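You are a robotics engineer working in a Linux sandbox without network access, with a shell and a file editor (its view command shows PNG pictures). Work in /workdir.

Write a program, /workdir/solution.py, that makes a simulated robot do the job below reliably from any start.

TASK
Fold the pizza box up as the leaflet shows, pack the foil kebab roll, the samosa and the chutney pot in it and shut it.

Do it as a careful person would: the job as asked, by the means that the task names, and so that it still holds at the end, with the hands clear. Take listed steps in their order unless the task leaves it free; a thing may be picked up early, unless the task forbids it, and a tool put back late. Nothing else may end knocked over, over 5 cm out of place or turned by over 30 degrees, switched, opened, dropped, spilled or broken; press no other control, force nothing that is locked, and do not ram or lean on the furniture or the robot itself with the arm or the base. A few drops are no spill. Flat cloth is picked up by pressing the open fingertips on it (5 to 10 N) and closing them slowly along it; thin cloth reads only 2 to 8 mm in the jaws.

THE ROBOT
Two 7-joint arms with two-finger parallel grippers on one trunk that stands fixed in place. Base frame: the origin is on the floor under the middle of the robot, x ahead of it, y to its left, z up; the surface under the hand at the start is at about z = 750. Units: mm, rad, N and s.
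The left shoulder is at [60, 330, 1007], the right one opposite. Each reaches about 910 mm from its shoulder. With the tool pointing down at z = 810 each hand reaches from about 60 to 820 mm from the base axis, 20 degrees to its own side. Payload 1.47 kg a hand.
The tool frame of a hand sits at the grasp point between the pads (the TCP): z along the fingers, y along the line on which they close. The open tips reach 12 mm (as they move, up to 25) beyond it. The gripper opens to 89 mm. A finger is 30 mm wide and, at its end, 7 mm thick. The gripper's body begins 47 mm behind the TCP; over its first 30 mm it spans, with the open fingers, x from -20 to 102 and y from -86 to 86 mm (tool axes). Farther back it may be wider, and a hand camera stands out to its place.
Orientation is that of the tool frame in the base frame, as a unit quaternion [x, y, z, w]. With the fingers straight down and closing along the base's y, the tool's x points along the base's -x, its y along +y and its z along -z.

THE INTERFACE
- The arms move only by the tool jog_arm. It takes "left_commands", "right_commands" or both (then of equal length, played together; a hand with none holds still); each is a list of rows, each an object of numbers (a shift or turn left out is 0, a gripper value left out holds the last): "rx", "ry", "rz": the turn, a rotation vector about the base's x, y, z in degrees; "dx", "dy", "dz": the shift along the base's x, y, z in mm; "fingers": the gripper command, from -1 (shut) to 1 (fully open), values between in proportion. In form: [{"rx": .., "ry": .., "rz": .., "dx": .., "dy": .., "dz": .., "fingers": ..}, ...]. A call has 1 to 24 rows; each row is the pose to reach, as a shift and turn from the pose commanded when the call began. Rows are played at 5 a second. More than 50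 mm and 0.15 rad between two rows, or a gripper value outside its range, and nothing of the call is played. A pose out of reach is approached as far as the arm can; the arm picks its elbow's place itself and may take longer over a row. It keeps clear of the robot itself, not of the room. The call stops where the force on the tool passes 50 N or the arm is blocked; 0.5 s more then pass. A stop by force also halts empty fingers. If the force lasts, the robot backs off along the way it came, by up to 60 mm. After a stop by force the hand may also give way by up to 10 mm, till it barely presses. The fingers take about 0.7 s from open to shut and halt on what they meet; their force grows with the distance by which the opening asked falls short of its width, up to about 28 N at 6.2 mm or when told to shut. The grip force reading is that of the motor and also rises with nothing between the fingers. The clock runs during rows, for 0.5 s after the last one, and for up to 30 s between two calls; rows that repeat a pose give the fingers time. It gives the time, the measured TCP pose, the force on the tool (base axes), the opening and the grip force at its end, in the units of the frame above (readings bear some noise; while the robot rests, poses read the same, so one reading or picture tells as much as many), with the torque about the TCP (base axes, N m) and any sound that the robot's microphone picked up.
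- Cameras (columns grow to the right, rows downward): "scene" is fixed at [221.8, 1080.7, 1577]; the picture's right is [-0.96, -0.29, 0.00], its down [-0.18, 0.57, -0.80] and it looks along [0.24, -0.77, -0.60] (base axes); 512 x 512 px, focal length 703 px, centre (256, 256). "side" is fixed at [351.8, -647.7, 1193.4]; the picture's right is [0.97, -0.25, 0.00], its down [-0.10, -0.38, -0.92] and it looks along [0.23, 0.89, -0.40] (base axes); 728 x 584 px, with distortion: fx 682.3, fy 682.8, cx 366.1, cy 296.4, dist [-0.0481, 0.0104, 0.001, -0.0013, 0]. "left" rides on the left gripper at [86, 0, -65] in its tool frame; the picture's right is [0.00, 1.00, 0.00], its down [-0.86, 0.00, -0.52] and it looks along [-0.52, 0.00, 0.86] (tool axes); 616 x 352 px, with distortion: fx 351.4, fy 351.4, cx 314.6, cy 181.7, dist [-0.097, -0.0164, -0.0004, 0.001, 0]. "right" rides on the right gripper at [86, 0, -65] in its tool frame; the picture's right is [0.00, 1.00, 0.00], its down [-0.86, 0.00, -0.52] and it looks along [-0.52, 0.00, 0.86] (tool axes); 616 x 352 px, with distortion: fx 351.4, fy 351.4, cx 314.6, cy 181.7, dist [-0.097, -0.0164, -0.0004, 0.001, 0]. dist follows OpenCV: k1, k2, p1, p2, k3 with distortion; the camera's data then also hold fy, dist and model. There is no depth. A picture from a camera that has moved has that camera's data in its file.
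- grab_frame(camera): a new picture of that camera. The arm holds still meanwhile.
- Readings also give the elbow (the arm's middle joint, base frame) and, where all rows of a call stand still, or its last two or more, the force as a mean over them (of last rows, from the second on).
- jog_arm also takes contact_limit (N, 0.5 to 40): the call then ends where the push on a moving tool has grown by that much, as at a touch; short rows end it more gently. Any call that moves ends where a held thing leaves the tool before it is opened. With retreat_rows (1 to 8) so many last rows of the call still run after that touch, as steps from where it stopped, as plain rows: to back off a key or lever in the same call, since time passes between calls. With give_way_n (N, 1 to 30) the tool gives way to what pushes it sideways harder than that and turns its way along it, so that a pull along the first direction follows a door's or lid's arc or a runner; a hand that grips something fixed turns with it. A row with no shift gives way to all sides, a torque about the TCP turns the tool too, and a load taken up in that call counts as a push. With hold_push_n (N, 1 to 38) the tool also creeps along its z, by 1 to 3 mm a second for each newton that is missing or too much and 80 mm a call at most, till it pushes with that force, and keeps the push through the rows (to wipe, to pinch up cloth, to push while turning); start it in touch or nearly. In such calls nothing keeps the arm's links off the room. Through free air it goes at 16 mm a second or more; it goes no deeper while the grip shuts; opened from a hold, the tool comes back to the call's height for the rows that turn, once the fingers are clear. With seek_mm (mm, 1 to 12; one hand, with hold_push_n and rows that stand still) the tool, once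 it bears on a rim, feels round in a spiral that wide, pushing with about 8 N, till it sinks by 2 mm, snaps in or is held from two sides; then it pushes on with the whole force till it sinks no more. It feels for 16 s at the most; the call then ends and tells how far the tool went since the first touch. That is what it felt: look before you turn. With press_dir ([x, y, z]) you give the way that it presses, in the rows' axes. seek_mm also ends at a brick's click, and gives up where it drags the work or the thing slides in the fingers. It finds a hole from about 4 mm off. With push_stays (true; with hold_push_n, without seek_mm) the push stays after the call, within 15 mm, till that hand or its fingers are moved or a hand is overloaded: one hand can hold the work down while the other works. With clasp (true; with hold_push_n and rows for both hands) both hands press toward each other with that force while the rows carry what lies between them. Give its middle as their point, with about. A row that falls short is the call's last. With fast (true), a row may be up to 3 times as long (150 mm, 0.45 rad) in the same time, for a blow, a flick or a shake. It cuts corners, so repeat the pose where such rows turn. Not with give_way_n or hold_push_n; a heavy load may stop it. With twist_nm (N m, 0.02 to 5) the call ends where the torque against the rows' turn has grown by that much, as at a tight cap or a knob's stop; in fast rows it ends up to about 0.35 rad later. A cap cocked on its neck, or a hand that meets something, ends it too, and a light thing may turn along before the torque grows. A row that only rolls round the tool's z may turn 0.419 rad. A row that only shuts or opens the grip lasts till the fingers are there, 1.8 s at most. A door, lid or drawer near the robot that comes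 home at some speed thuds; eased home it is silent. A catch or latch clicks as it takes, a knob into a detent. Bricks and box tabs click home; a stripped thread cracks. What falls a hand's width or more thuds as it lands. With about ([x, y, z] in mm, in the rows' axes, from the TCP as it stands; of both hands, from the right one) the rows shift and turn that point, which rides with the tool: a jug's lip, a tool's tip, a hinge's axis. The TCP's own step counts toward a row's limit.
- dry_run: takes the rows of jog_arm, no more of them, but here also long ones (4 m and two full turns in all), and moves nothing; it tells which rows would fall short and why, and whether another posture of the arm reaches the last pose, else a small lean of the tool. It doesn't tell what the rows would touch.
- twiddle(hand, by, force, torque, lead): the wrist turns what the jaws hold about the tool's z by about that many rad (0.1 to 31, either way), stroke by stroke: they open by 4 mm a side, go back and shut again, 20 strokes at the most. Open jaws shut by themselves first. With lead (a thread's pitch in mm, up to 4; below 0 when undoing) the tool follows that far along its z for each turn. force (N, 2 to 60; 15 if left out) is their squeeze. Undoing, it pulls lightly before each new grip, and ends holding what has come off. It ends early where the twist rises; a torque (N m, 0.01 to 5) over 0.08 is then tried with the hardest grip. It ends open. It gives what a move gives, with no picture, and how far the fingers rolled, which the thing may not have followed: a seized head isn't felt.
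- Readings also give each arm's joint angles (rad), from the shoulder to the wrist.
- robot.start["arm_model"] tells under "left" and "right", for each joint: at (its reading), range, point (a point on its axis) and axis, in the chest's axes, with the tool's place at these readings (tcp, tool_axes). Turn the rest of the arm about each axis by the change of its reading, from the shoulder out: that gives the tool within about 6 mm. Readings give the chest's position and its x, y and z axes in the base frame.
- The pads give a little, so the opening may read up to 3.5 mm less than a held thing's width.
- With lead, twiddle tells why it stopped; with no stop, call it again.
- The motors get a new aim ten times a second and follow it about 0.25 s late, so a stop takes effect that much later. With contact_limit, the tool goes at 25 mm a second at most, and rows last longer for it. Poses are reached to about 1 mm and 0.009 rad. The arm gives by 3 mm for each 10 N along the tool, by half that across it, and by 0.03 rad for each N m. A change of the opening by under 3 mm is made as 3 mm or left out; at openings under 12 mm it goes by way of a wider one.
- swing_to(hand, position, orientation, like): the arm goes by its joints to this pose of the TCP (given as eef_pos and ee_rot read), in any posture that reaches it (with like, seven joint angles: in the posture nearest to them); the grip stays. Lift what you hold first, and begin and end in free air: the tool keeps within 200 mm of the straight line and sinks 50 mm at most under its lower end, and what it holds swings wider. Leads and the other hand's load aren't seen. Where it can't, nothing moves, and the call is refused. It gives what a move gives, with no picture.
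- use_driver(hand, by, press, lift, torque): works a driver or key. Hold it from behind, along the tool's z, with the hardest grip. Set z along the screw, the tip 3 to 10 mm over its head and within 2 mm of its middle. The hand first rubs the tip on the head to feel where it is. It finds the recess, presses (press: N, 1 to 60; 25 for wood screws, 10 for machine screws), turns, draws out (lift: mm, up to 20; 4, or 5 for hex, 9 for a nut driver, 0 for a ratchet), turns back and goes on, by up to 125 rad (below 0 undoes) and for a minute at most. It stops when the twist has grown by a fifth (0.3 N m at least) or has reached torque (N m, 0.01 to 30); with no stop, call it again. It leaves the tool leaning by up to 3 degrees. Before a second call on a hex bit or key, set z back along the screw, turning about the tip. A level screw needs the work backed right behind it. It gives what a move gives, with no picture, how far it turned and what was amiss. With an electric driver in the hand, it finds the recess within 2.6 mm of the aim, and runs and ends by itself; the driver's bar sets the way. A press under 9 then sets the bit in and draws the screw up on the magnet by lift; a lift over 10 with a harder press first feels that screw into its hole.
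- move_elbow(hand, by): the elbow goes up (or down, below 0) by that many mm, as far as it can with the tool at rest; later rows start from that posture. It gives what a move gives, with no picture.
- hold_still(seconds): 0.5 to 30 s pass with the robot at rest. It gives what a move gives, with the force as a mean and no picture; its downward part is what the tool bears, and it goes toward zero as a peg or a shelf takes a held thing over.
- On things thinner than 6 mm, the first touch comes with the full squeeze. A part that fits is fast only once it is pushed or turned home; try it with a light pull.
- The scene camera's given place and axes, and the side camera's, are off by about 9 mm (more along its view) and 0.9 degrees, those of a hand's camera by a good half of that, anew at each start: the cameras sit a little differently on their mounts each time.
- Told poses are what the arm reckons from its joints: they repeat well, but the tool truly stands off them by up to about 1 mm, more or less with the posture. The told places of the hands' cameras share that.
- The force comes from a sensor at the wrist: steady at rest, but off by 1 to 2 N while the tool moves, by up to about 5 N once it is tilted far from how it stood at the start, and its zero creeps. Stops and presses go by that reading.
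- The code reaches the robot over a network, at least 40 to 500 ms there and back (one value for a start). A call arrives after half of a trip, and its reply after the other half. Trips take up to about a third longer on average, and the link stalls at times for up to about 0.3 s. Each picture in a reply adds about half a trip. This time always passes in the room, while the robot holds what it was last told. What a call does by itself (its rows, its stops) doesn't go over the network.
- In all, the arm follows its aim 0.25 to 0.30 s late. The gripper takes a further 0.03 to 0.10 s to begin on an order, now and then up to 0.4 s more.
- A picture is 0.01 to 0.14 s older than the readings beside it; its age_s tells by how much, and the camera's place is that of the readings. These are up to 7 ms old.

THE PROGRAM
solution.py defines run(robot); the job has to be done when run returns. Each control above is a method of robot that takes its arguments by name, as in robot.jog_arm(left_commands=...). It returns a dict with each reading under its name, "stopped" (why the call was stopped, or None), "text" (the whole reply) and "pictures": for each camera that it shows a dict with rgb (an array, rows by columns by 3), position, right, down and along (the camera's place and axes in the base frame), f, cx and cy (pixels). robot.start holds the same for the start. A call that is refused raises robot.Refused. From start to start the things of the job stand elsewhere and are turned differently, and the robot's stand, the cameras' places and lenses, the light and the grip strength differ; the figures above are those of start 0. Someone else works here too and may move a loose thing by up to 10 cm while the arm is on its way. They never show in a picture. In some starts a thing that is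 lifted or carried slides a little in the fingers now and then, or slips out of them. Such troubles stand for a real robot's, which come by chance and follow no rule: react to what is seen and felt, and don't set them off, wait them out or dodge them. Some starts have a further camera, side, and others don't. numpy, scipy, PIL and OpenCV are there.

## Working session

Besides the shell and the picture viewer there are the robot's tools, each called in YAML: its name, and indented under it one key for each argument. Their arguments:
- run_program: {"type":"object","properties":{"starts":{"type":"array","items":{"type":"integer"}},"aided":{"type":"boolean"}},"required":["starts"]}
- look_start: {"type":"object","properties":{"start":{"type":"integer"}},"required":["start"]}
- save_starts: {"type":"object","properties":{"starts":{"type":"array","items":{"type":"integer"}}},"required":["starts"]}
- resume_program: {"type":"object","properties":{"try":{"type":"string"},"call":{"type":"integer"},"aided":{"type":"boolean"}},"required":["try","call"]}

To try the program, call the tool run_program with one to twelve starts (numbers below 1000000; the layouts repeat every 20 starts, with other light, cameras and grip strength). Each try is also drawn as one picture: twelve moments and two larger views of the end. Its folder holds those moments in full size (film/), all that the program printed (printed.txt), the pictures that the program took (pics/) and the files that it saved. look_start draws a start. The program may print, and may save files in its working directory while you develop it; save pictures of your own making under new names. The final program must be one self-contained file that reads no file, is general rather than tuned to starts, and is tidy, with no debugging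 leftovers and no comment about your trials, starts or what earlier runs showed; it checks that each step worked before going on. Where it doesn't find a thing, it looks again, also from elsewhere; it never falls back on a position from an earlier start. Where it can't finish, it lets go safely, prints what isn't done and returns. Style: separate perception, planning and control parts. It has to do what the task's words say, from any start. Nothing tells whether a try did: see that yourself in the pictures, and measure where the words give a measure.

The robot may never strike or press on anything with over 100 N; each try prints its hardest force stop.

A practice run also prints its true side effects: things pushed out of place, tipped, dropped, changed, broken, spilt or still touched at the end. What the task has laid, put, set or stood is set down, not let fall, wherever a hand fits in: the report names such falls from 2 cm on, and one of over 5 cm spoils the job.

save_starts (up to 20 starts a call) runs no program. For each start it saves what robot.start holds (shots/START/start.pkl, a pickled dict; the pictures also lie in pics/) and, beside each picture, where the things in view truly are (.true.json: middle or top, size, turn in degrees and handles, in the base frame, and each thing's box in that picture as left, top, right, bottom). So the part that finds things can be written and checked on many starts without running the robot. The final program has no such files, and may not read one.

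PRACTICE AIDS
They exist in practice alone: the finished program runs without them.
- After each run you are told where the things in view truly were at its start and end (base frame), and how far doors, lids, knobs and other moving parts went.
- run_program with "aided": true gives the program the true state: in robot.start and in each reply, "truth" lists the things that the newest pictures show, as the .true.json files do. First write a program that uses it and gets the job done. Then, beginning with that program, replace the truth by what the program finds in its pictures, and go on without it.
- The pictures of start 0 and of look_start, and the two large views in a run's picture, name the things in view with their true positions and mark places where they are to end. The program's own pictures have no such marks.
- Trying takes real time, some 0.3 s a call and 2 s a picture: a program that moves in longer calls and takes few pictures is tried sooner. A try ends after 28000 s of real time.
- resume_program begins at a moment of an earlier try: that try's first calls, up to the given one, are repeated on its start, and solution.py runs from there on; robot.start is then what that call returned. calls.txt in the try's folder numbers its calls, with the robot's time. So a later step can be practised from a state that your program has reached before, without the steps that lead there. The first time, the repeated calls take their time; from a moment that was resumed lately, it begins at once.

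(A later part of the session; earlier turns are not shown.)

```bash
cd /workdir && ls && cat dev_base.py
```

```text
dev_base.py
dev_flap.py
exp.py
exp_028.py
exp_043.py
kin.py
mont.py
pics
plan20.py
runs
shots
solution.py
start0
t.py
util.py
v
import numpy as np, cv2, pickle, time
from scipy.spatial.transform import Rotation as R
np.set_printoptions(precision=1,suppress=True,linewidth=160)
def frame(z, y):
    z=np.array(z,float); z/=np.linalg.norm(z)
    y=np.array(y,float); y-=z*(y@z); y/=np.linalg.norm(y)
    return np.column_stack([np.cross(y,z),y,z])
def rot(axis,deg):
    a=np.array({'x':(1,0,0),'y':(0,1,0),'z':(0,0,1)}.get(axis,axis) if isinstance(axis,str) else axis,float)
    return R.from_rotvec(a/np.linalg.norm(a)*np.radians(deg)).as_matrix()
class Rig:
    def __init__(s,robot):
        s.robot=robot; s.last=robot.start; s.cmd={}; s.log=[]; s.trace=[]
        for h in ('left','right'): s.sync(h)
    def pose(s,h): return np.array(s.last[h+'_eef_pos'],float),R.from_quat(s.last[h+'_ee_rot']).as_matrix()
    def force(s,h): return np.array(s.last[h+'_ft_force'])
    def sync(s,h): s.cmd[h]=s.pose(h)
    def rows(s,h,way,step=40,astep=0.13):
        p0,M0=s.cmd[h]; p,M=p0,M0; out=[]
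        for w in way:
            q=np.array(w[0],float); N=M if w[1] is None else w[1]; g=w[2] if len(w)>2 else None
            rv=R.from_matrix(N@M.T).as_rotvec()
            n=max(1,int(np.ceil(max(np.linalg.norm(q-p)/step,np.linalg.norm(rv)/astep))))
            for i in range(1,n+1): out.append((p+(q-p)*i/n,R.from_rotvec(rv*i/n).as_matrix()@M,g))
            p,M=q,N
        return out
    def play(s,plans,keep=False,**kw):
        n=max(len(v) for v in plans.values())
        plans={h:v+[v[-1]]*(n-len(v)) for h,v in plans.items()}
        for k in range(0,n,24):
            args={}
            for h,v in plans.items():
                p0,M0=s.cmd[h]; rows=[]
                for p,M,g in v[k:k+24]:
                    row=dict(zip(('dx','dy','dz','rx','ry','rz'),map(float,np.r_[p-p0,R.from_matrix(M@M0.T).as_rotvec(degrees=True)])))
                    if g is not None: row['fingers']=float(g)
                    rows.append(row)
                args[h+'_commands']=rows
            s.last=s.robot.jog_arm(**args,**kw)
            s.trace.append(({h:v[k:k+24][-1][:2] for h,v in plans.items()},kw,{a:b for a,b in s.last.items() if a not in('pictures','truth')}))
            if 'out of reach' in s.last['text']:
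                print(s.extra(),[(h,s.pose(h)[0],v[k:k+24][-1][0]) for h,v in plans.items()])
                if any(np.linalg.norm(s.pose(h)[0]-v[k:k+24][-1][0])>15 for h,v in plans.items()): raise RuntimeError('short')
            for h,v in plans.items():
                s.cmd[h]=v[k:k+24][-1][:2]
                if s.last['stopped'] or 'hold_push_n' in kw or (not keep and np.linalg.norm(s.cmd[h][0]-s.pose(h)[0])>6):
                    if not s.last['stopped'] and 'hold_push_n' not in kw and np.linalg.norm(s.force(h))<4: print('SHORT',h,s.cmd[h][0],s.pose(h)[0],s.extra())
                    s.sync(h)
            if s.last['stopped']:
                if 'contact_limit' not in kw: print('STOP',s.last['stopped'])
                break
        return s.last
    def extra(s): return [l for l in s.last['text'].split('\n') if not l.startswith(('left_','right_','chest','t:','left joints','right joints'))]
    def move(s,h,*way,step=40,**kw): return s.play({h:s.rows(h,way,step)},**kw)
    def swing(s,h,p,M,**kw):
        s.last=s.robot.swing_to(hand=h,position=list(map(float,p)),orientation=list(map(float,R.from_matrix(M).as_quat())),**kw); s.sync(h)
    def grip(s,h,g): return s.play({h:[(*s.cmd[h],g)]})
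    def shot(s,cam,name=''):
        r=s.robot.grab_frame(camera=cam); s.log.append((name,r)); s.seen=r; return r['pictures'][cam]
    def truth(s,r=None):
        t=(r or s.last)['truth']; t=t['things'] if isinstance(t,dict) else t
        return {a['name']:a for a in t}
    def show(s,h,tag=''): print(tag,h,'t',s.last['t'],s.pose(h)[0],'F',s.force(h),'gap',s.last[h+'_finger_gap'],(s.last['stopped'] or '')[:60])
    def save(s): pickle.dump(s.log,open('log.pkl','wb')); pickle.dump(s.trace,open('trace.pkl','wb'))
def reach(gap): return float(np.interp(gap,[0,21.9,44.7,66.9,88.8],[24.1,25.1,23.8,19.3,12.1]))
def cmdf(gap): return gap/44.4-1
def tcp(pt,M,gap,a=0,b=0):
    """TCP that puts the fingertip point (a along tool x, b along tool y) at pt"""
    return np.array(pt,float)-M@np.array([a,b,reach(gap)])
def angles(g,r=None):
    T=g.truth(r); b=T.get('pizza box')
    return (f"box {b['centre']} {b['yaw']} t{b['tilt']} " if b else '')+' '.join(f"{''.join(w[0] for w in n.split()[2:])}={t['now']:.0f}" for n,t in sorted(T.items()) if 'now' in t)
def boxpose(g):
    T=g.truth(); b=T['pizza box']; c=np.array(b['centre'],float); ys=[]
    for n,t in T.items():
        if 'axis' in t and n.split()[-1] not in('ear',) : pass
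    yaw=b['yaw']
    for n,d in (('pizza box lid flap',0),('pizza box lid',0)):
        if n in T and abs(T[n]['pivot'][2]-751)<2:
            v=np.array(T[n]['pivot'])-c; yaw=np.degrees(np.arctan2(-v[0],v[1])); break
    c[2]=750
    return c,rot('z',yaw)
def blade(out,lean=0,side=0):
    """closed tool pointing down, camera toward horizontal direction out; top leaning toward out by lean, and toward z x out by side"""
    o=np.array(out,float); o/=np.linalg.norm(o); t=np.cross([0,0,1],o)
    M=np.column_stack([o,np.cross([0,0,-1],o),[0,0,-1]])
    return rot(o,-side)@rot(t,lean)@M
def hold(g,h,f,d=(0,0,-1),n=8):
    g.play({h:[(*g.cmd[h],None)]*n},hold_push_n=f,push_stays=True,press_dir=list(map(float,d)))
def release(g,h,d=(0,0,20)):
    g.move(h,(g.cmd[h][0]+np.array(d,float),None)); g.sync(h)
def goto(g,h,p,M,like=None):
    kw={} if like is None else {'like':like}
    g.swing(h,p,M,**kw)
def radial(h,p):
    u=np.r_[np.array(p[:2])-[60,330 if h=='left' else -330],0]; return u/np.linalg.norm(u)
def pin(g,h,f,bias=(0,0,0),n=10):
    d=np.array([0,0,-1.])-0.5*radial(h,g.cmd[h][0])+bias; d/=np.linalg.norm(d)
    hold(g,h,min(38,f*-d[2]),d,n); g.pressed=getattr(g,'pressed',{}); g.pressed[h]=d
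def unpin(g,h):
    d=g.pressed[h]
    for i in range(3):
        g.move(h,(g.cmd[h][0]-d*(22 if i==0 else 10),None)); g.sync(h)
        if np.linalg.norm(g.force(h))<3: break
    g.move(h,(g.cmd[h][0]+[0,0,8],None)); g.sync(h)
class Chain:
    def __init__(s,model,chest=(0,0,1007)):
        s.at=np.array(model['at']); s.lim=np.array(model['range']); s.pt=np.array(model['point'])+chest
        s.ax=np.array(model['axis']); s.ax/=np.linalg.norm(s.ax,axis=1)[:,None]
        s.tcp=np.array(model['tcp'])+chest; s.M=R.from_matrix(np.array(model['tool_axes']).T).as_matrix()
    def fk(s,q):
        Rs=R.from_rotvec(s.ax*(np.asarray(q)-s.at)[:,None]).as_matrix()
        A=np.eye(3); t=np.zeros(3); pts=[]; axs=[]
        for Ri,p,a in zip(Rs,s.pt,s.ax):
            pts.append(A@p+t); axs.append(A@a)
            t=t+A@(p-Ri@p); A=A@Ri
        p=A@s.tcp+t; pts=np.array(pts); axs=np.array(axs)
        J=np.vstack([np.cross(axs,p-pts).T,axs.T])
        return p,A@s.M,J,pts
    def ik(s,p,M,q0,pull=0.0):
        q=np.array(q0,float); W=np.diag([1,1,1,200,200,200.])
        for i in range(80):
            a,A,J,_=s.fk(q); e=W@np.r_[p-a,R.from_matrix(M@A.T).as_rotvec()]; J=W@J
            if np.linalg.norm(e)<.05: break
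            d=J.T@np.linalg.solve(J@J.T+100*np.eye(6),e); d*=min(1,.3/abs(d).max())
            q=q+d; q[:6]=np.clip(q[:6],*s.lim[:6].T)
        return q,np.linalg.norm(e)
MODEL={}
def posture(g,h,p,M,j3=.6):
    C=MODEL[h]; s=1 if h=='left' else -1; az=-s*np.arctan2(p[1]-330*s,p[0]-60); best=None
    for j7 in(-2,0,2):
        q=np.array([az-j3,.3,j3,1.6,0,1.3,j7]); W=np.diag([1,1,1,200,200,200.])
        for i in range(80):
            a,A,J,_=C.fk(q); e=W@np.r_[p-a,R.from_matrix(M@A.T).as_rotvec()]; J=W@J; J[:,2]=0
            d=J.T@np.linalg.solve(J@J.T+100*np.eye(6),e); q=q+d*min(1,.3/max(abs(d).max(),1e-9))
        q[6]=(q[6]+np.pi)%(2*np.pi)-np.pi
        if best is None or np.linalg.norm(e)<best[0]-.1: best=(np.linalg.norm(e),q)
    return best[1]
def hop(g,h,p,M,j3=.6):
    q=posture(g,h,np.array(p,float),M,j3); t=g.last['t']; g.swing(h,p,M,like=list(map(float,q)))
    d=abs(q-g.last[h+'_joint angles']).max()
    if d>.15: print('hop off',q,g.last[h+'_joint angles'])
MODEL.update({h:Chain(m) for h,m in {'left': {'at': [1.02224, -0.61296, -0.56269, 2.13157, -0.31137, 1.54758, -2.58867], 'range': [[-3.05433, 3.05433], [-2.02458, 2.05949], [-3.05433, 3.05433], [-0.05236, 3.15905], [-3.05433, 3.05433], [-1.65806, 3.10669], [-3.05433, 3.05433]], 'point': [[60.0, 330.0, 0.0], [60.0, 330.0, 0.0], [-27.9, 473.8, 239.7], [14.9, 457.4, 265.2], [320.2, 296.9, 331.1], [320.2, 296.9, 331.1], [384.9, 256.9, 234.1]], 'axis': [[0.0, 0.0, -1.0], [0.8532, 0.5215, 0.0], [0.3, -0.4908, -0.818], [0.4941, 0.8134, -0.3069], [-0.8506, 0.5253, 0.0229], [0.5255, 0.8508, -0.0007], [0.0001, 0.0007, 1.0]], 'slides': [False, False, False, False, False, False, False], 'tcp': [384.8, 256.7, 84.3], 'tool_axes': [[-1.0, 0.0004, 0.0001], [0.0004, 1.0, -0.0007], [-0.0001, -0.0007, -1.0]]}, 'right':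 {'at': [1.45176, -0.35168, -0.87895, 2.07258, -0.27803, 1.3083, -2.46196], 'range': [[-3.05433, 3.05433], [-2.02458, 2.05949], [-3.05433, 3.05433], [-0.05236, 3.15905], [-3.05433, 3.05433], [-1.65806, 3.10669], [-3.05433, 3.05433]], 'point': [[60.0, -330.0, 0.0], [60.0, -330.0, 0.0], [48.0, -430.2, 275.1], [91.9, -403.8, 286.6], [378.0, -200.8, 269.9], [378.0, -200.8, 269.9], [437.2, -153.1, 173.0]], 'axis': [[0.0, 0.0, 1.0], [-0.9929, 0.1187, 0.0], [-0.0409, -0.3421, 0.9388], [-0.5476, 0.7936, 0.2653], [0.7524, 0.6057, -0.2589], [-0.6271, 0.779, 0.0001], [0.0004, 0.0005, -1.0]], 'slides': [False, False, False, False, False, False, False], 'tcp': [437.3, -153.1, 23.2], 'tool_axes': [[-1.0, 0.0019, -0.0004], [0.0019, 1.0, 0.0005], [0.0004, 0.0005, -1.0]]}}.items()})
```

```bash
cd /workdir && cat dev_flap.py
```

```text
UP=np.array([0,0,1.])
def heading(h,M):
    a=np.degrees(np.arctan2(M[1,0]-M[0,1]*-1,M[0,0]-M[1,1])) if False else np.degrees(np.arctan2(M[1,0]+M[0,1],M[0,0]-M[1,1]))
    lo=135 if h=='left' else -135
    return (a-lo)%360+lo
def transit(g,h,p,M,z=None,grip=None):
    p0,M0=g.cmd[h]; p=np.array(p,float); z=z or max(min(p0[2],900),p[2],870)
    a,b=heading(h,M0),heading(h,M); T0=rot('z',-a)@M0; T1=rot('z',-b)@M
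    rv=R.from_matrix(T1@T0.T).as_rotvec(); u=np.r_[p0[:2],z]; v=np.r_[p[:2],z]
    n=int(max(1,np.ceil(abs(b-a)/7+np.linalg.norm(rv)/.3),np.ceil(np.linalg.norm(u-v)/45)))
    way=[(u,M0)]+[(u+(v-u)*k,rot('z',a+(b-a)*k)@R.from_rotvec(rv*k).as_matrix()@T0,grip) for k in np.arange(1,n+1)/n]+[(p,M)]
    g.play({h:g.rows(h,way,48,.148)})
class Flap:
    """worker tip coordinates in a hinge frame"""
    def __init__(s,g,h,o,ex,r,M,name,a=-15,b=0,gap=0):
        s.g,s.h,s.o,s.ex,s.r,s.M,s.name,s.a,s.b,s.gap=g,h,np.array(o,float),ex,r,M,name,a,b,gap
        s.A=np.column_stack([ex,np.cross(UP,ex),UP]); s.c=None
    def to(s,q): return tcp(s.o+s.A@q,s.M,s.gap,a=s.a,b=s.b)
    def q(s): return s.A.T@(s.g.pose(s.h)[0]-s.to(np.zeros(3)))
    def f(s): return s.A.T@s.g.force(s.h)
    def rep(s,tag):
        g=s.g; T=g.truth(); names=s.name if isinstance(s.name,list) else [s.name]
        print(tag,'ang',[T.get('pizza box '+n,{}).get('now') for n in names],'cmd',s.c,'tip',s.q(),'F',s.f(),angles(g)[4:30],g.last['t'])
    def go(s,*qs,step=40,tag=None):
        g=s.g
        if s.c is not None: g.cmd[s.h]=(s.to(s.c),s.M)
        g.play({s.h:g.rows(s.h,[(s.to(np.array(q,float)),s.M) for q in qs],step)},keep=True); s.c=np.array(qs[-1],float)
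        if g.last['stopped']: s.c=s.q()
        if tag is not None: s.rep(tag)
def load(F,N,t,k=2.2):
    f=F.f(); u=np.array([np.cos(t),0,np.sin(t)])
    return -u*(N-f@u)/k+[0,f[1]/3,0]
def prise(F,r,angs,v=False,off=0,N=20):
    T=lambda t: t if v else None
    F.go((off+r+6,0,5)); F.go((off+r+6,0,-1),step=2,tag=T('touch'))
    for i in range(3):
        if F.f()[2]>2 or F.q()[2]<-1: break
        F.go(F.c-[0,0,1.5],tag=T('touch'))
    z0=F.q()[2]; zc=F.c[2]
    F.go((off+r-3,0,zc),step=4,tag=T('in'))
    for i in range(4):
        if F.f()[0]>N-5: break
        d=load(F,N-1,0)*[1,1,0]
        F.go(F.c+d+[0,0,d[0]*.3+(F.f()[2]-2)/3],step=3,tag=T('load'))
    x0=F.q()[0]-r; arc=lambda t:np.array([x0+r*np.cos(t),0,z0+r*np.sin(t)])
    ang=lambda: np.arcsin(np.clip((F.q()[2]-z0)/r,0,1))
    for a in angs:
        t=ang(); F.go(F.c+arc(np.radians(a))-arc(t)+load(F,N,t)+[0,0,max(0,F.f()[2])/3*(t<.03)],step=3.5,tag=T(a))
        if F.f()[0]<4: raise RuntimeError('slip')
    t=ang(); F.go(F.c+arc(np.radians(17))-arc(t)+load(F,4,t),step=5,tag=T('back'))
    z=F.q()[2]
    F.go((x0+r+5,0,z),(x0+r+5,0,z0+1.5),(x0+r-4,0,z0+1.5),step=6,tag='seat')
    return x0-off,z0
def fold(F,final,v=False):
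    r=F.r; T=lambda t: t if v else None
    x0,z0=prise(F,r,(11,22,33),v)
    t0=np.radians(14); h0=r*np.sin(t0)-1.5
    F.go(*[(x0+r*np.cos(t)+1.5*np.sin(t)-4,0,z0+r*np.sin(t)-h0) for t in np.radians([30,45,60])],step=5,tag=T(60))
    rr=r-7
    pt=lambda a:np.array([x0+rr*np.cos(np.radians(a))+1.5*np.sin(np.radians(a)),0,z0+1.5+rr*np.sin(np.radians(a))-1.5*np.cos(np.radians(a))])
    if final<110:
        F.go(pt(final)-[0,0,3],step=9,tag=final); F.go(pt(75)-[0,0,3],pt(45),pt(45)+[10,0,0],step=7,tag='free'); F.go(F.c+[0,0,40]); return
    F.go(pt(90)-[0,0,3],*[pt(a) for a in (105,120,135)],step=9,tag=T(135))
    for i in range(14):
        q=F.q()-[x0,0,z0+1.5]; a=np.degrees(np.arctan2(q[2],q[0]))+1.4; f=F.f(); t=np.radians(a)
        if np.linalg.norm(f)>22 or a>final-1: break
        n=np.array([np.sin(t),0,-np.cos(t)]); u=np.array([np.cos(t),0,np.sin(t)])
        F.go(F.c-n*np.clip((final-a)*1.1,2,5.5)+u*np.clip((f@u)/3+(rr-np.hypot(q[0],q[2]))*.5,-2,2)+[0,f[1]/3,0],step=3,tag=T(round(a)))
    F.g.last=F.g.robot.hold_still(seconds=2.5); F.rep('held %.1f'%a)
    F.go(*[pt(a) for a in (135,120,105)],step=8); F.go(pt(90),pt(75),step=2.5,tag='   free')
    F.go((x0+18,0,r+15))
    return x0,z0
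def holder(g,h,c,B,xy,f=32,bias=(0,0,0),lean=25,z=3):
    M=B@blade((0,(1 if h=='left' else -1)*np.sign(lean),0),lean)
    p=tcp(c+B@[xy[0],xy[1],z],M,0,a=15*np.sign(lean))
    transit(g,h,p+[0,0,25],M,grip=-1); g.move(h,(p+[0,0,2],M),step=12); pin(g,h,f,bias); g.show(h,'pin')
def unpin(g,h):
    d=g.pressed[h]
    g.play({h:g.rows(h,[(g.cmd[h][0]-d*20,None)],7)},keep=True); g.sync(h)
    if np.linalg.norm(g.force(h))>3: g.move(h,(g.cmd[h][0]-d*10,None)); g.sync(h)
def park(g,h):
    s=1 if h=='left' else -1; M=g.cmd[h][1]
    transit(g,h,(400,s*330,950),M)
def carry(g,h,c,B,c1,yaw1,via=None):
    M=B@blade((0,-1 if h=='left' else 1,0))
    p=lambda c,B,x,z:tcp(c+B@[x,0,z],M if B is None else B@blade((0,-1 if h=='left' else 1,0)),3)
    transit(g,h,p(c,B,-96,75),M,grip=cmdf(50)); g.move(h,(p(c,B,-96,20),M))
    g.move(h,(p(c,B,-91.5,20),M,-1)); g.grip(h,-1); g.show(h,'grip')
    B1=rot('z',yaw1); M1=B1@blade((0,-1 if h=='left' else 1,0))
    g.move(h,*([(p(via,B,-91.5,20),M)] if via is not None else []),(p(c1,B1,-91.5,20),M1),step=15); g.show(h,'moved'); print(angles(g))
    g.grip(h,cmdf(50)); g.move(h,(g.cmd[h][0]+[0,0,60],None)); print(angles(g))
def look(g):
    g.shot('scene'); g.last=g.robot.hold_still(seconds=.5); print(angles(g)); return boxpose(g)
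def ear(g,h,c,B,sx,sy,final=158):
    name=('left' if sx<0 else 'right')
    M=B@blade((0,sy,0))
    F=Flap(g,h,c,B[:,0],0,M,[name+(' front' if sy<0 else ' back')+' ear',name+' side'],a=0)
    def pt(a,z=22,back=0):
        t=np.radians(a); u=np.array([-np.sin(t),np.cos(t)]); n=np.array([np.cos(t),np.sin(t)])
        d=14*abs(n[0])+15*abs(n[1])+1.5+back; q=np.array([94,93.3])+34*u+d*n
        return np.array([sx*q[0],sy*q[1],z])
    transit(g,h,F.to(pt(-45,80,8)),M)
    F.go(pt(-45,22,8),step=20)
    F.go(*[pt(b) for b in np.linspace(-45,final,14)],step=14,tag=final)
    g.last=g.robot.hold_still(seconds=2.5)
    F.go(*[pt(b) for b in (140,120,105)],step=8); F.go(pt(90),pt(72),step=3)
    F.go(pt(72,85),tag='up')
def front(g,h,c,B,v=True):
    ex=-B[:,1]; r=111
    F=Flap(g,h,c+B@[0,-96.5,0],ex,r,B@blade((0,-1,0)),['front wall','wall top','inner wall','left front ear','right front ear','left side','right side'])
    transit(g,h,F.to([r+6,0,20]),F.M)
    x0,z0=prise(F,57.5,(10,20,30,37,43),v,off=53.5)
    h0=13; rad=105.
    for a in (16,24,33,43,55,68,82):
        if a>16: rad+=np.clip((F.f()[0]-np.interp(a,[20,45,70],[4.5,3.5,3]))*.6,-2,3)*np.cos(np.radians(a))
        t=np.radians(a); F.go((x0+rad*np.cos(t),0,z0+rad*np.sin(t)-h0),step=6,tag=(a,round(rad,1)))
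    for rho in (30,45,60,75):
        t=np.radians(90+rho); r2=42
        F.go((x0-2+r2*np.cos(t)-(10 if rho==90 else 0),0,z0+56+r2*np.sin(t)),step=6,tag=('rho',rho))
    return F,x0,z0
def nudge(g,h,c,B,sx,y=-65):
    M=B@blade((0,-1 if h=='right' else 1,0))
    F=Flap(g,h,c+B@[sx*91.5,y,0],B[:,0]*sx,0,M,('left' if sx<0 else 'right')+' side',a=0)
    transit(g,h,F.to([30,0,80]),M,z=855)
    F.go((30,0,46),step=20)
    F.go((12,0,46),(6,0,46),step=4,tag='nudge')
    F.go((14,0,46),step=1); F.go((20,0,80),tag='off')
def pinch(g,h,c,B,rhos,r=40,last=True):
    M=B@blade((1,0,0)); names=['front wall','wall top','inner wall','left front ear','right front ear','left side','right side']
    def rep(tag):
        T=g.truth(); print(tag,[T.get('pizza box '+n,{}).get('now') for n in names],'p',B.T@(g.pose(h)[0]-c),'F',B.T@g.force(h),'gap',g.last[h+'_finger_gap'],g.last[h+'_gripper_force'],angles(g)[4:30],g.extra()[-2:])
    def at(yo,yi,z):
        gap=max(yi-yo,0); return (tcp(c+B@[0,(yo+yi)/2,z],M,gap),M,cmdf(gap))
    return at,rep
def funnel(g,h,c,B,f=15,lean=35,y=62,xc=-86):
    M=B@blade((-1,0,0),lean)
    zc=54.5+(xc+93)*np.tan(np.radians(lean))*0+(xc+90)*np.tan(np.radians(lean))
    p=tcp(c+B@[xc,y,zc],M,0,a=-15)
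    transit(g,h,p+[0,0,30],M,grip=-1); g.move(h,(p+[0,0,2],M),step=12); pin(g,h,f); g.show(h,'funnel'); print(angles(g))
def lidup(g,h,c,B,bs=(15,30,40,50,60,70,76,82,88)):
    r=237.3
    F=Flap(g,h,c+B@[0,96.5,0],B[:,1],r,B@blade((0,1,0)),['back wall','lid','left lid wing','right lid wing','lid flap','left side','right side'])
    transit(g,h,F.to([r+8,0,20]),F.M)
    F.go((r+8,0,5)); F.go((r+8,0,-.5),step=2); F.go((r-3,0,-.5),step=4,tag='in')
    F.go(F.c+load(F,7,0)*[1,1,0],step=3,tag='load'); x0=F.q()[0]-r; d=F.c-F.q()
    for a in (5,12,25,45,70,90):
        prev=getattr(F,'prev',0); F.prev=a
        F.go(*[np.array([x0+r*np.cos(t)+1.5*np.sin(t),0,.5+r*np.sin(t)-np.interp(t,[.2,.7],[0,16])])+d*np.interp(t,[.2,.7],[1,.3]) for t in np.radians(np.linspace(prev,a,int((a-prev)/5)+1)[1:])],step=12,tag=a)
    F.x0=x0
    lidto(F,bs)
    return F
def lidto(F,bs,s=165,dx=0):
    for b in bs:
        t=np.radians(b); F.go((F.x0+dx-s*np.sin(t)+1.5*np.cos(t),0,54.2+s*np.cos(t)+1.5*np.sin(t)),step=12,tag=('b',b))
def raiseback(g,h,c,B,amax=76,aend=30,s=95,lean=38):
    names=['back wall','lid','left lid wing','right lid wing','lid flap']
    def rep(tag):
        T=g.truth(); print(tag,[T.get('pizza box '+n,{}).get('now') for n in names],'F',B.T@g.force(h),'gap',g.last[h+'_finger_gap'],angles(g)[4:34])
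    M0=blade((0,-1,0),-lean); o=np.array([0,96.5,1.5]); tip=np.array([86,149.2+s,22])
    def at(a,back=0,gap=3):
        Q=rot('x',a); M=B@Q@M0
        return (tcp(c+B@(o+Q@(tip-o)),M,gap)-M[:,2]*back,M)
    p,M=at(0); e=B[:,0]*16; transit(g,h,at(0,55)[0]+e,M,grip=cmdf(55)); g.move(h,(p+e,M),step=15); g.move(h,(p,M,cmdf(20)),step=4); g.grip(h,-1); rep('grip')
    g.move(h,*[at(a) for a in np.linspace(0,amax,18)[1:]],step=14); rep(amax); g.last=g.robot.hold_still(seconds=2.5)
    g.move(h,*[at(a) for a in np.arange(amax-5,aend-1,-5)],step=12); rep('back')
    g.grip(h,cmdf(14)); rep('open'); p,M=at(aend); g.move(h,(p+e,M,cmdf(55)),step=4); g.move(h,(at(aend,55)[0]+e,M),step=15); rep('off')
def lidpush(g,h,c,B,a0):
    r=237.3
    F=Flap(g,h,c+B@[0,96.5,0],B[:,1],r,B@blade((0,1,0)),['back wall','lid','left lid wing','right lid wing','lid flap','left side','right side'])
    pt=lambda a:np.array([r*np.cos(np.radians(a)),0,r*np.sin(np.radians(a))-22])
    transit(g,h,F.to(pt(a0)+[25,0,40]),F.M,z=990,grip=-1)
    F.go(pt(a0)+[25,0,0])
    for a in np.linspace(a0,90,7)[1:]: F.go(pt(a-6),pt(a),step=12,tag=a)
    F.x0=0
    return F
def wallgrip(g,h,c,B,y=-55,lean=-25):
    M=B@blade((0,1,0),lean); p=tcp(c+B@[-91.5,y,22],M,3)
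    transit(g,h,p-M[:,2]*60,M,grip=cmdf(30)); g.move(h,(p,M),step=15); g.grip(h,-1); g.show(h,'wall'); print(angles(g))
def letgo(g,h,gap=25,back=70):
    g.grip(h,cmdf(gap)); p,M=g.cmd[h]; g.move(h,(p-M[:,2]*back,M))
def lidpt(a,b,s,d):
    a,t=np.radians(a),np.radians(a+b)
    return np.array([0,96.5+52.7*np.cos(a)+s*np.cos(t)-d*np.sin(t),1.5+52.7*np.sin(a)+s*np.sin(t)+d*np.cos(t)])
def clasp(g,c,B,a0,near='right',s=140,d=22,lean=12,xs=86.5):
    far='left' if near=='right' else 'right'; H={near:-1,far:1}
    M={h:B@blade((sx,0,0),lean) for h,sx in H.items()}
    def at(h,a,b,x,dz=0): return (tcp(c+B@(lidpt(a,b,s,d)+[H[h]*x,0,dz]),M[h],0,a=-15),M[h])
    def rep(tag):
        print(tag,angles(g),'|',*[(B.T@(g.pose(h)[0]-g.cmd[h][0]),B.T@g.force(h)) for h in H])
    def go(way,step=15):
        pl={h:g.rows(h,[at(h,*w) for w in way],step) for h in H}
        if len({len(v) for v in pl.values()})>1: print('len',[len(v) for v in pl.values()])
        g.play(pl,keep=True); rep(way[-1])
    return at,go,rep
def pusher(g,h,c,B,lean=30,k=22):
    M=B@blade((0,1,0),lean); u=np.array([0,np.sin(np.radians(lean)),np.cos(np.radians(lean))])
    def at(a,b,back=0):
        q=lidpt(a,b,184.5,-1.5)-k*u if a+b<90-lean else lidpt(a,b,184.5-k,-1.5)
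        return (tcp(c+B@(q+[0,back,0]),M,0,a=-15),M)
    def go(way,step=20):
        g.move(h,*[at(*w) for w in way],step=step); print(way[-1],angles(g),B.T@g.force(h),B.T@g.force('right' if h=='left' else 'left'))
    return at,go
```

```bash
cd /workdir && cat exp_028.py; echo ------; cat exp_043.py; echo -----; cat util.py; echo ------; cat plan20.py
```

```text
def run(robot):
    g=Rig(robot)
    g.play({'left':[(*g.cmd['left'],-1)],'right':[(*g.cmd['right'],-1)]})
    park(g,'right')
    c,B=look(g)
    for sg,name,w,h in ((-1,'left','right','left'),(1,'right','left','right')):
        ex=B[:,0]*sg
        holder(g,h,c,B,(-20*sg,5 if h=='left' else -5),bias=0.15*ex)
        F=Flap(g,w,c+B@[sg*91.5,5 if w=='left' else -5,0],ex,53,B@blade((sg,0,0)),name+' side')
        transit(g,w,F.to([59,0,20]),F.M)
        fold(F,148,v=sg<0)
        unpin(g,h)
        if sg>0: break
        park(g,'right'); g.move('left',(g.cmd['left'][0]+[0,0,80],None))
        c,B=look(g)
        carry(g,'left',c,B,np.array([455,150,750.]),0,via=c+[-20,70,0])
        transit(g,'left',(450,380,900),B@blade((1,0,0)),grip=-1)
        c,B=look(g)
    transit(g,'left',(450,380,900),B@blade((0,1,0)))
    c,B=look(g)
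    holder(g,'right',c,B,(0,-30),f=14,lean=20)
    ear(g,'left',c,B,1,1); ear(g,'left',c,B,-1,1)
    unpin(g,'right'); transit(g,'right',(450,-150,900),B@blade((0,-1,0)))
    holder(g,'left',c,B,(0,20),f=28,lean=18)
    c,B=look(g)
    ear(g,'right',c,B,1,-1); ear(g,'right',c,B,-1,-1)
    g.shot('side')
    front(g,'right',c,B)
    g.shot('side')
    g.save()
------
def run(robot):
    g=Rig(robot); h='right'
    try:
        c,B=look(g)
        holder(g,'right',c,B,(-15,245),bias=0.28*B[:,0])
        F=Flap(g,'left',c+B@[87,260,0],B[:,0],46.5,B@blade((1,0,0)),'right lid wing')
        transit(g,'left',F.to([53,0,20]),F.M)
        fold(F,98)
        unpin(g,'right')
        g.move('left',(g.cmd['left'][0]+[0,60,30],None))
        c,B=look(g)
        holder(g,'right',c,B,(0,225),bias=0.28*B[:,1])
        F=Flap(g,'left',c+B@[0,332.3,0],B[:,1],45.7,B@blade((0,1,0)),'lid flap')
        transit(g,'left',F.to([53,0,20]),F.M)
        fold(F,168)
        unpin(g,'right')
        g.move('left',(g.cmd['left'][0]+[-100,60,60],None))
        c,B=look(g)
        holder(g,'right',c,B,(15,245),bias=-0.28*B[:,0])
        F=Flap(g,'left',c+B@[-87,260,0],-B[:,0],46.5,B@blade((-1,0,0)),'left lid wing')
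        transit(g,'left',F.to([53,0,20]),F.M)
        fold(F,98)
        unpin(g,'right')
        transit(g,'left',(400,450,900),B@blade((0,-1,0)))
        g.move('right',(g.cmd['right'][0]+[0,0,70],None),((420,40,880),None))
        c,B=look(g)
        holder(g,'right',c,B,(-20,10),f=20,lean=8)
        raiseback(g,'left',c,B)
        unpin(g,'right'); g.move('right',(g.cmd['right'][0]+[0,0,90],None))
        c,B=look(g); g.shot('side')
    finally: g.save()
-----
import numpy as np, cv2, pickle, json, glob
def project(cam,P):
    d=np.asarray(P,float)-np.asarray(cam['position'])
    z=d@np.asarray(cam['along']); z=np.where(z>1,z,np.nan)
    x=d@np.asarray(cam['right'])/z; y=d@np.asarray(cam['down'])/z
    k=cam.get('dist')
    if k is not None:
        r2=x*x+y*y; g=1+k[0]*r2+k[1]*r2**2+k[4]*r2**3
        g=np.where(r2<1.6,g,np.nan)
        x,y=x*g+2*k[2]*x*y+k[3]*(r2+2*x*x), y*g+k[2]*(r2+2*y*y)+2*k[3]*x*y
    return np.stack([cam['cx']+cam['f']*x,cam['cy']+cam.get('fy',cam['f'])*y],-1)
def rect(cam,c,yaw,xr,yr,s,z=753):
    xs=np.arange(xr[0],xr[1],1/s); ys=np.arange(yr[0],yr[1],1/s)
    Y,X=np.meshgrid(ys,xs)
    ca,sa=np.cos(yaw),np.sin(yaw)
    P=np.stack([c[0]+ca*X-sa*Y,c[1]+sa*X+ca*Y,0*X+z],-1)
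    uv=np.nan_to_num(project(cam,P),nan=-10).astype(np.float32)
    return cv2.remap(cam['rgb'],uv[...,0],uv[...,1],cv2.INTER_CUBIC)
def loadpic(path):
    c=json.load(open(path.replace('.png','.json'))); c['rgb']=cv2.imread(path)[...,::-1].copy(); return c
------
import json,glob,numpy as np,cv2
half=[(0,-207.5),(33,-207.5),(33,-210.5),(69,-210.5),(69,-207.5),(88,-207.5),(90,-156.5),(93,-150),(93,-96.5),(95,-96),(95,-152),(133,-152),(143,-132),(144.5,-93),(144.5,93),(143,132),(133,152),(95,152),(95,96),(93,96.5),(93,149),(88,150),(88,155),(110,165),(126,183),(133.5,205),(133.5,310),(88,327),(82,332),(70,378),(0,378)]
out=np.array(half+[(-x,y) for x,y in half[::-1]],float)
def things(i):
    T={}
    for f in glob.glob(f'shots/{i}/pics/*.true.json'):
        for t in json.load(open(f))['things']: T[t['name']]=t
    return T
if __name__=='__main__':
  ims=[]
  for i in range(20):
    T=things(i); b=T['pizza box']; c=np.array(b['centre'][:2]); a=np.radians(b['yaw'])
    ref=T.get('peach saucer'); sh=np.array(ref['centre'][:2])-[595,-195] if ref else None
    if sh is None:
        ref=T['toothpick holder']; sh=np.array(ref['centre'][:2])-[429,-161]
    s=.4; im=np.full((260,400,3),255,np.uint8)
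    P=lambda p:np.int32(np.round(np.stack([(620-(np.array(p)[...,1]-sh[1]))*s,(880-(np.array(p)[...,0]-sh[0]))*s],-1)))
    Rm=np.array([[np.cos(a),-np.sin(a)],[np.sin(a),np.cos(a)]])
    cv2.fillPoly(im,[P(out@Rm.T+c)],(120,170,200))
    cv2.line(im,P(np.array([350,-500])+sh),P(np.array([350,700])+sh),(0,0,0))
    for n,t in T.items():
        if 'size' in t and 'centre' in t and not n.startswith('pizza'):
            w,l,_=t['size']
            if t['tilt']>45: w=t['size'][2]
            box=cv2.boxPoints((tuple(t['centre'][:2]),(w,l),t['yaw']))
            col=(0,0,255) if n in('samosa','chutney pot','foil kebab roll') else (100,100,100)
            if abs(w-l)<1 : cv2.circle(im,P(t['centre'][:2]),int(w/2*s),col)
            else: cv2.polylines(im,[P(box)],True,col)
    cv2.putText(im,f"{i} sh{sh} c{c} y{b['yaw']}",(2,12),0,.4,(0,0,0)); cv2.rectangle(im,(0,0),(399,259),(0,0,0)); ims.append(im)
    print(i,sh,c-sh,b['yaw'],[(n[:3],(np.array(T[n]['centre'][:2])-sh).tolist()) for n in('foil kebab roll','samosa','chutney pot') if n in T], sorted(n for n in T if not n.startswith('pizza')) if i<3 else '')
  cv2.imwrite('v/a.png',np.vstack([np.hstack(ims[k:k+4]) for k in range(0,20,4)]))
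```

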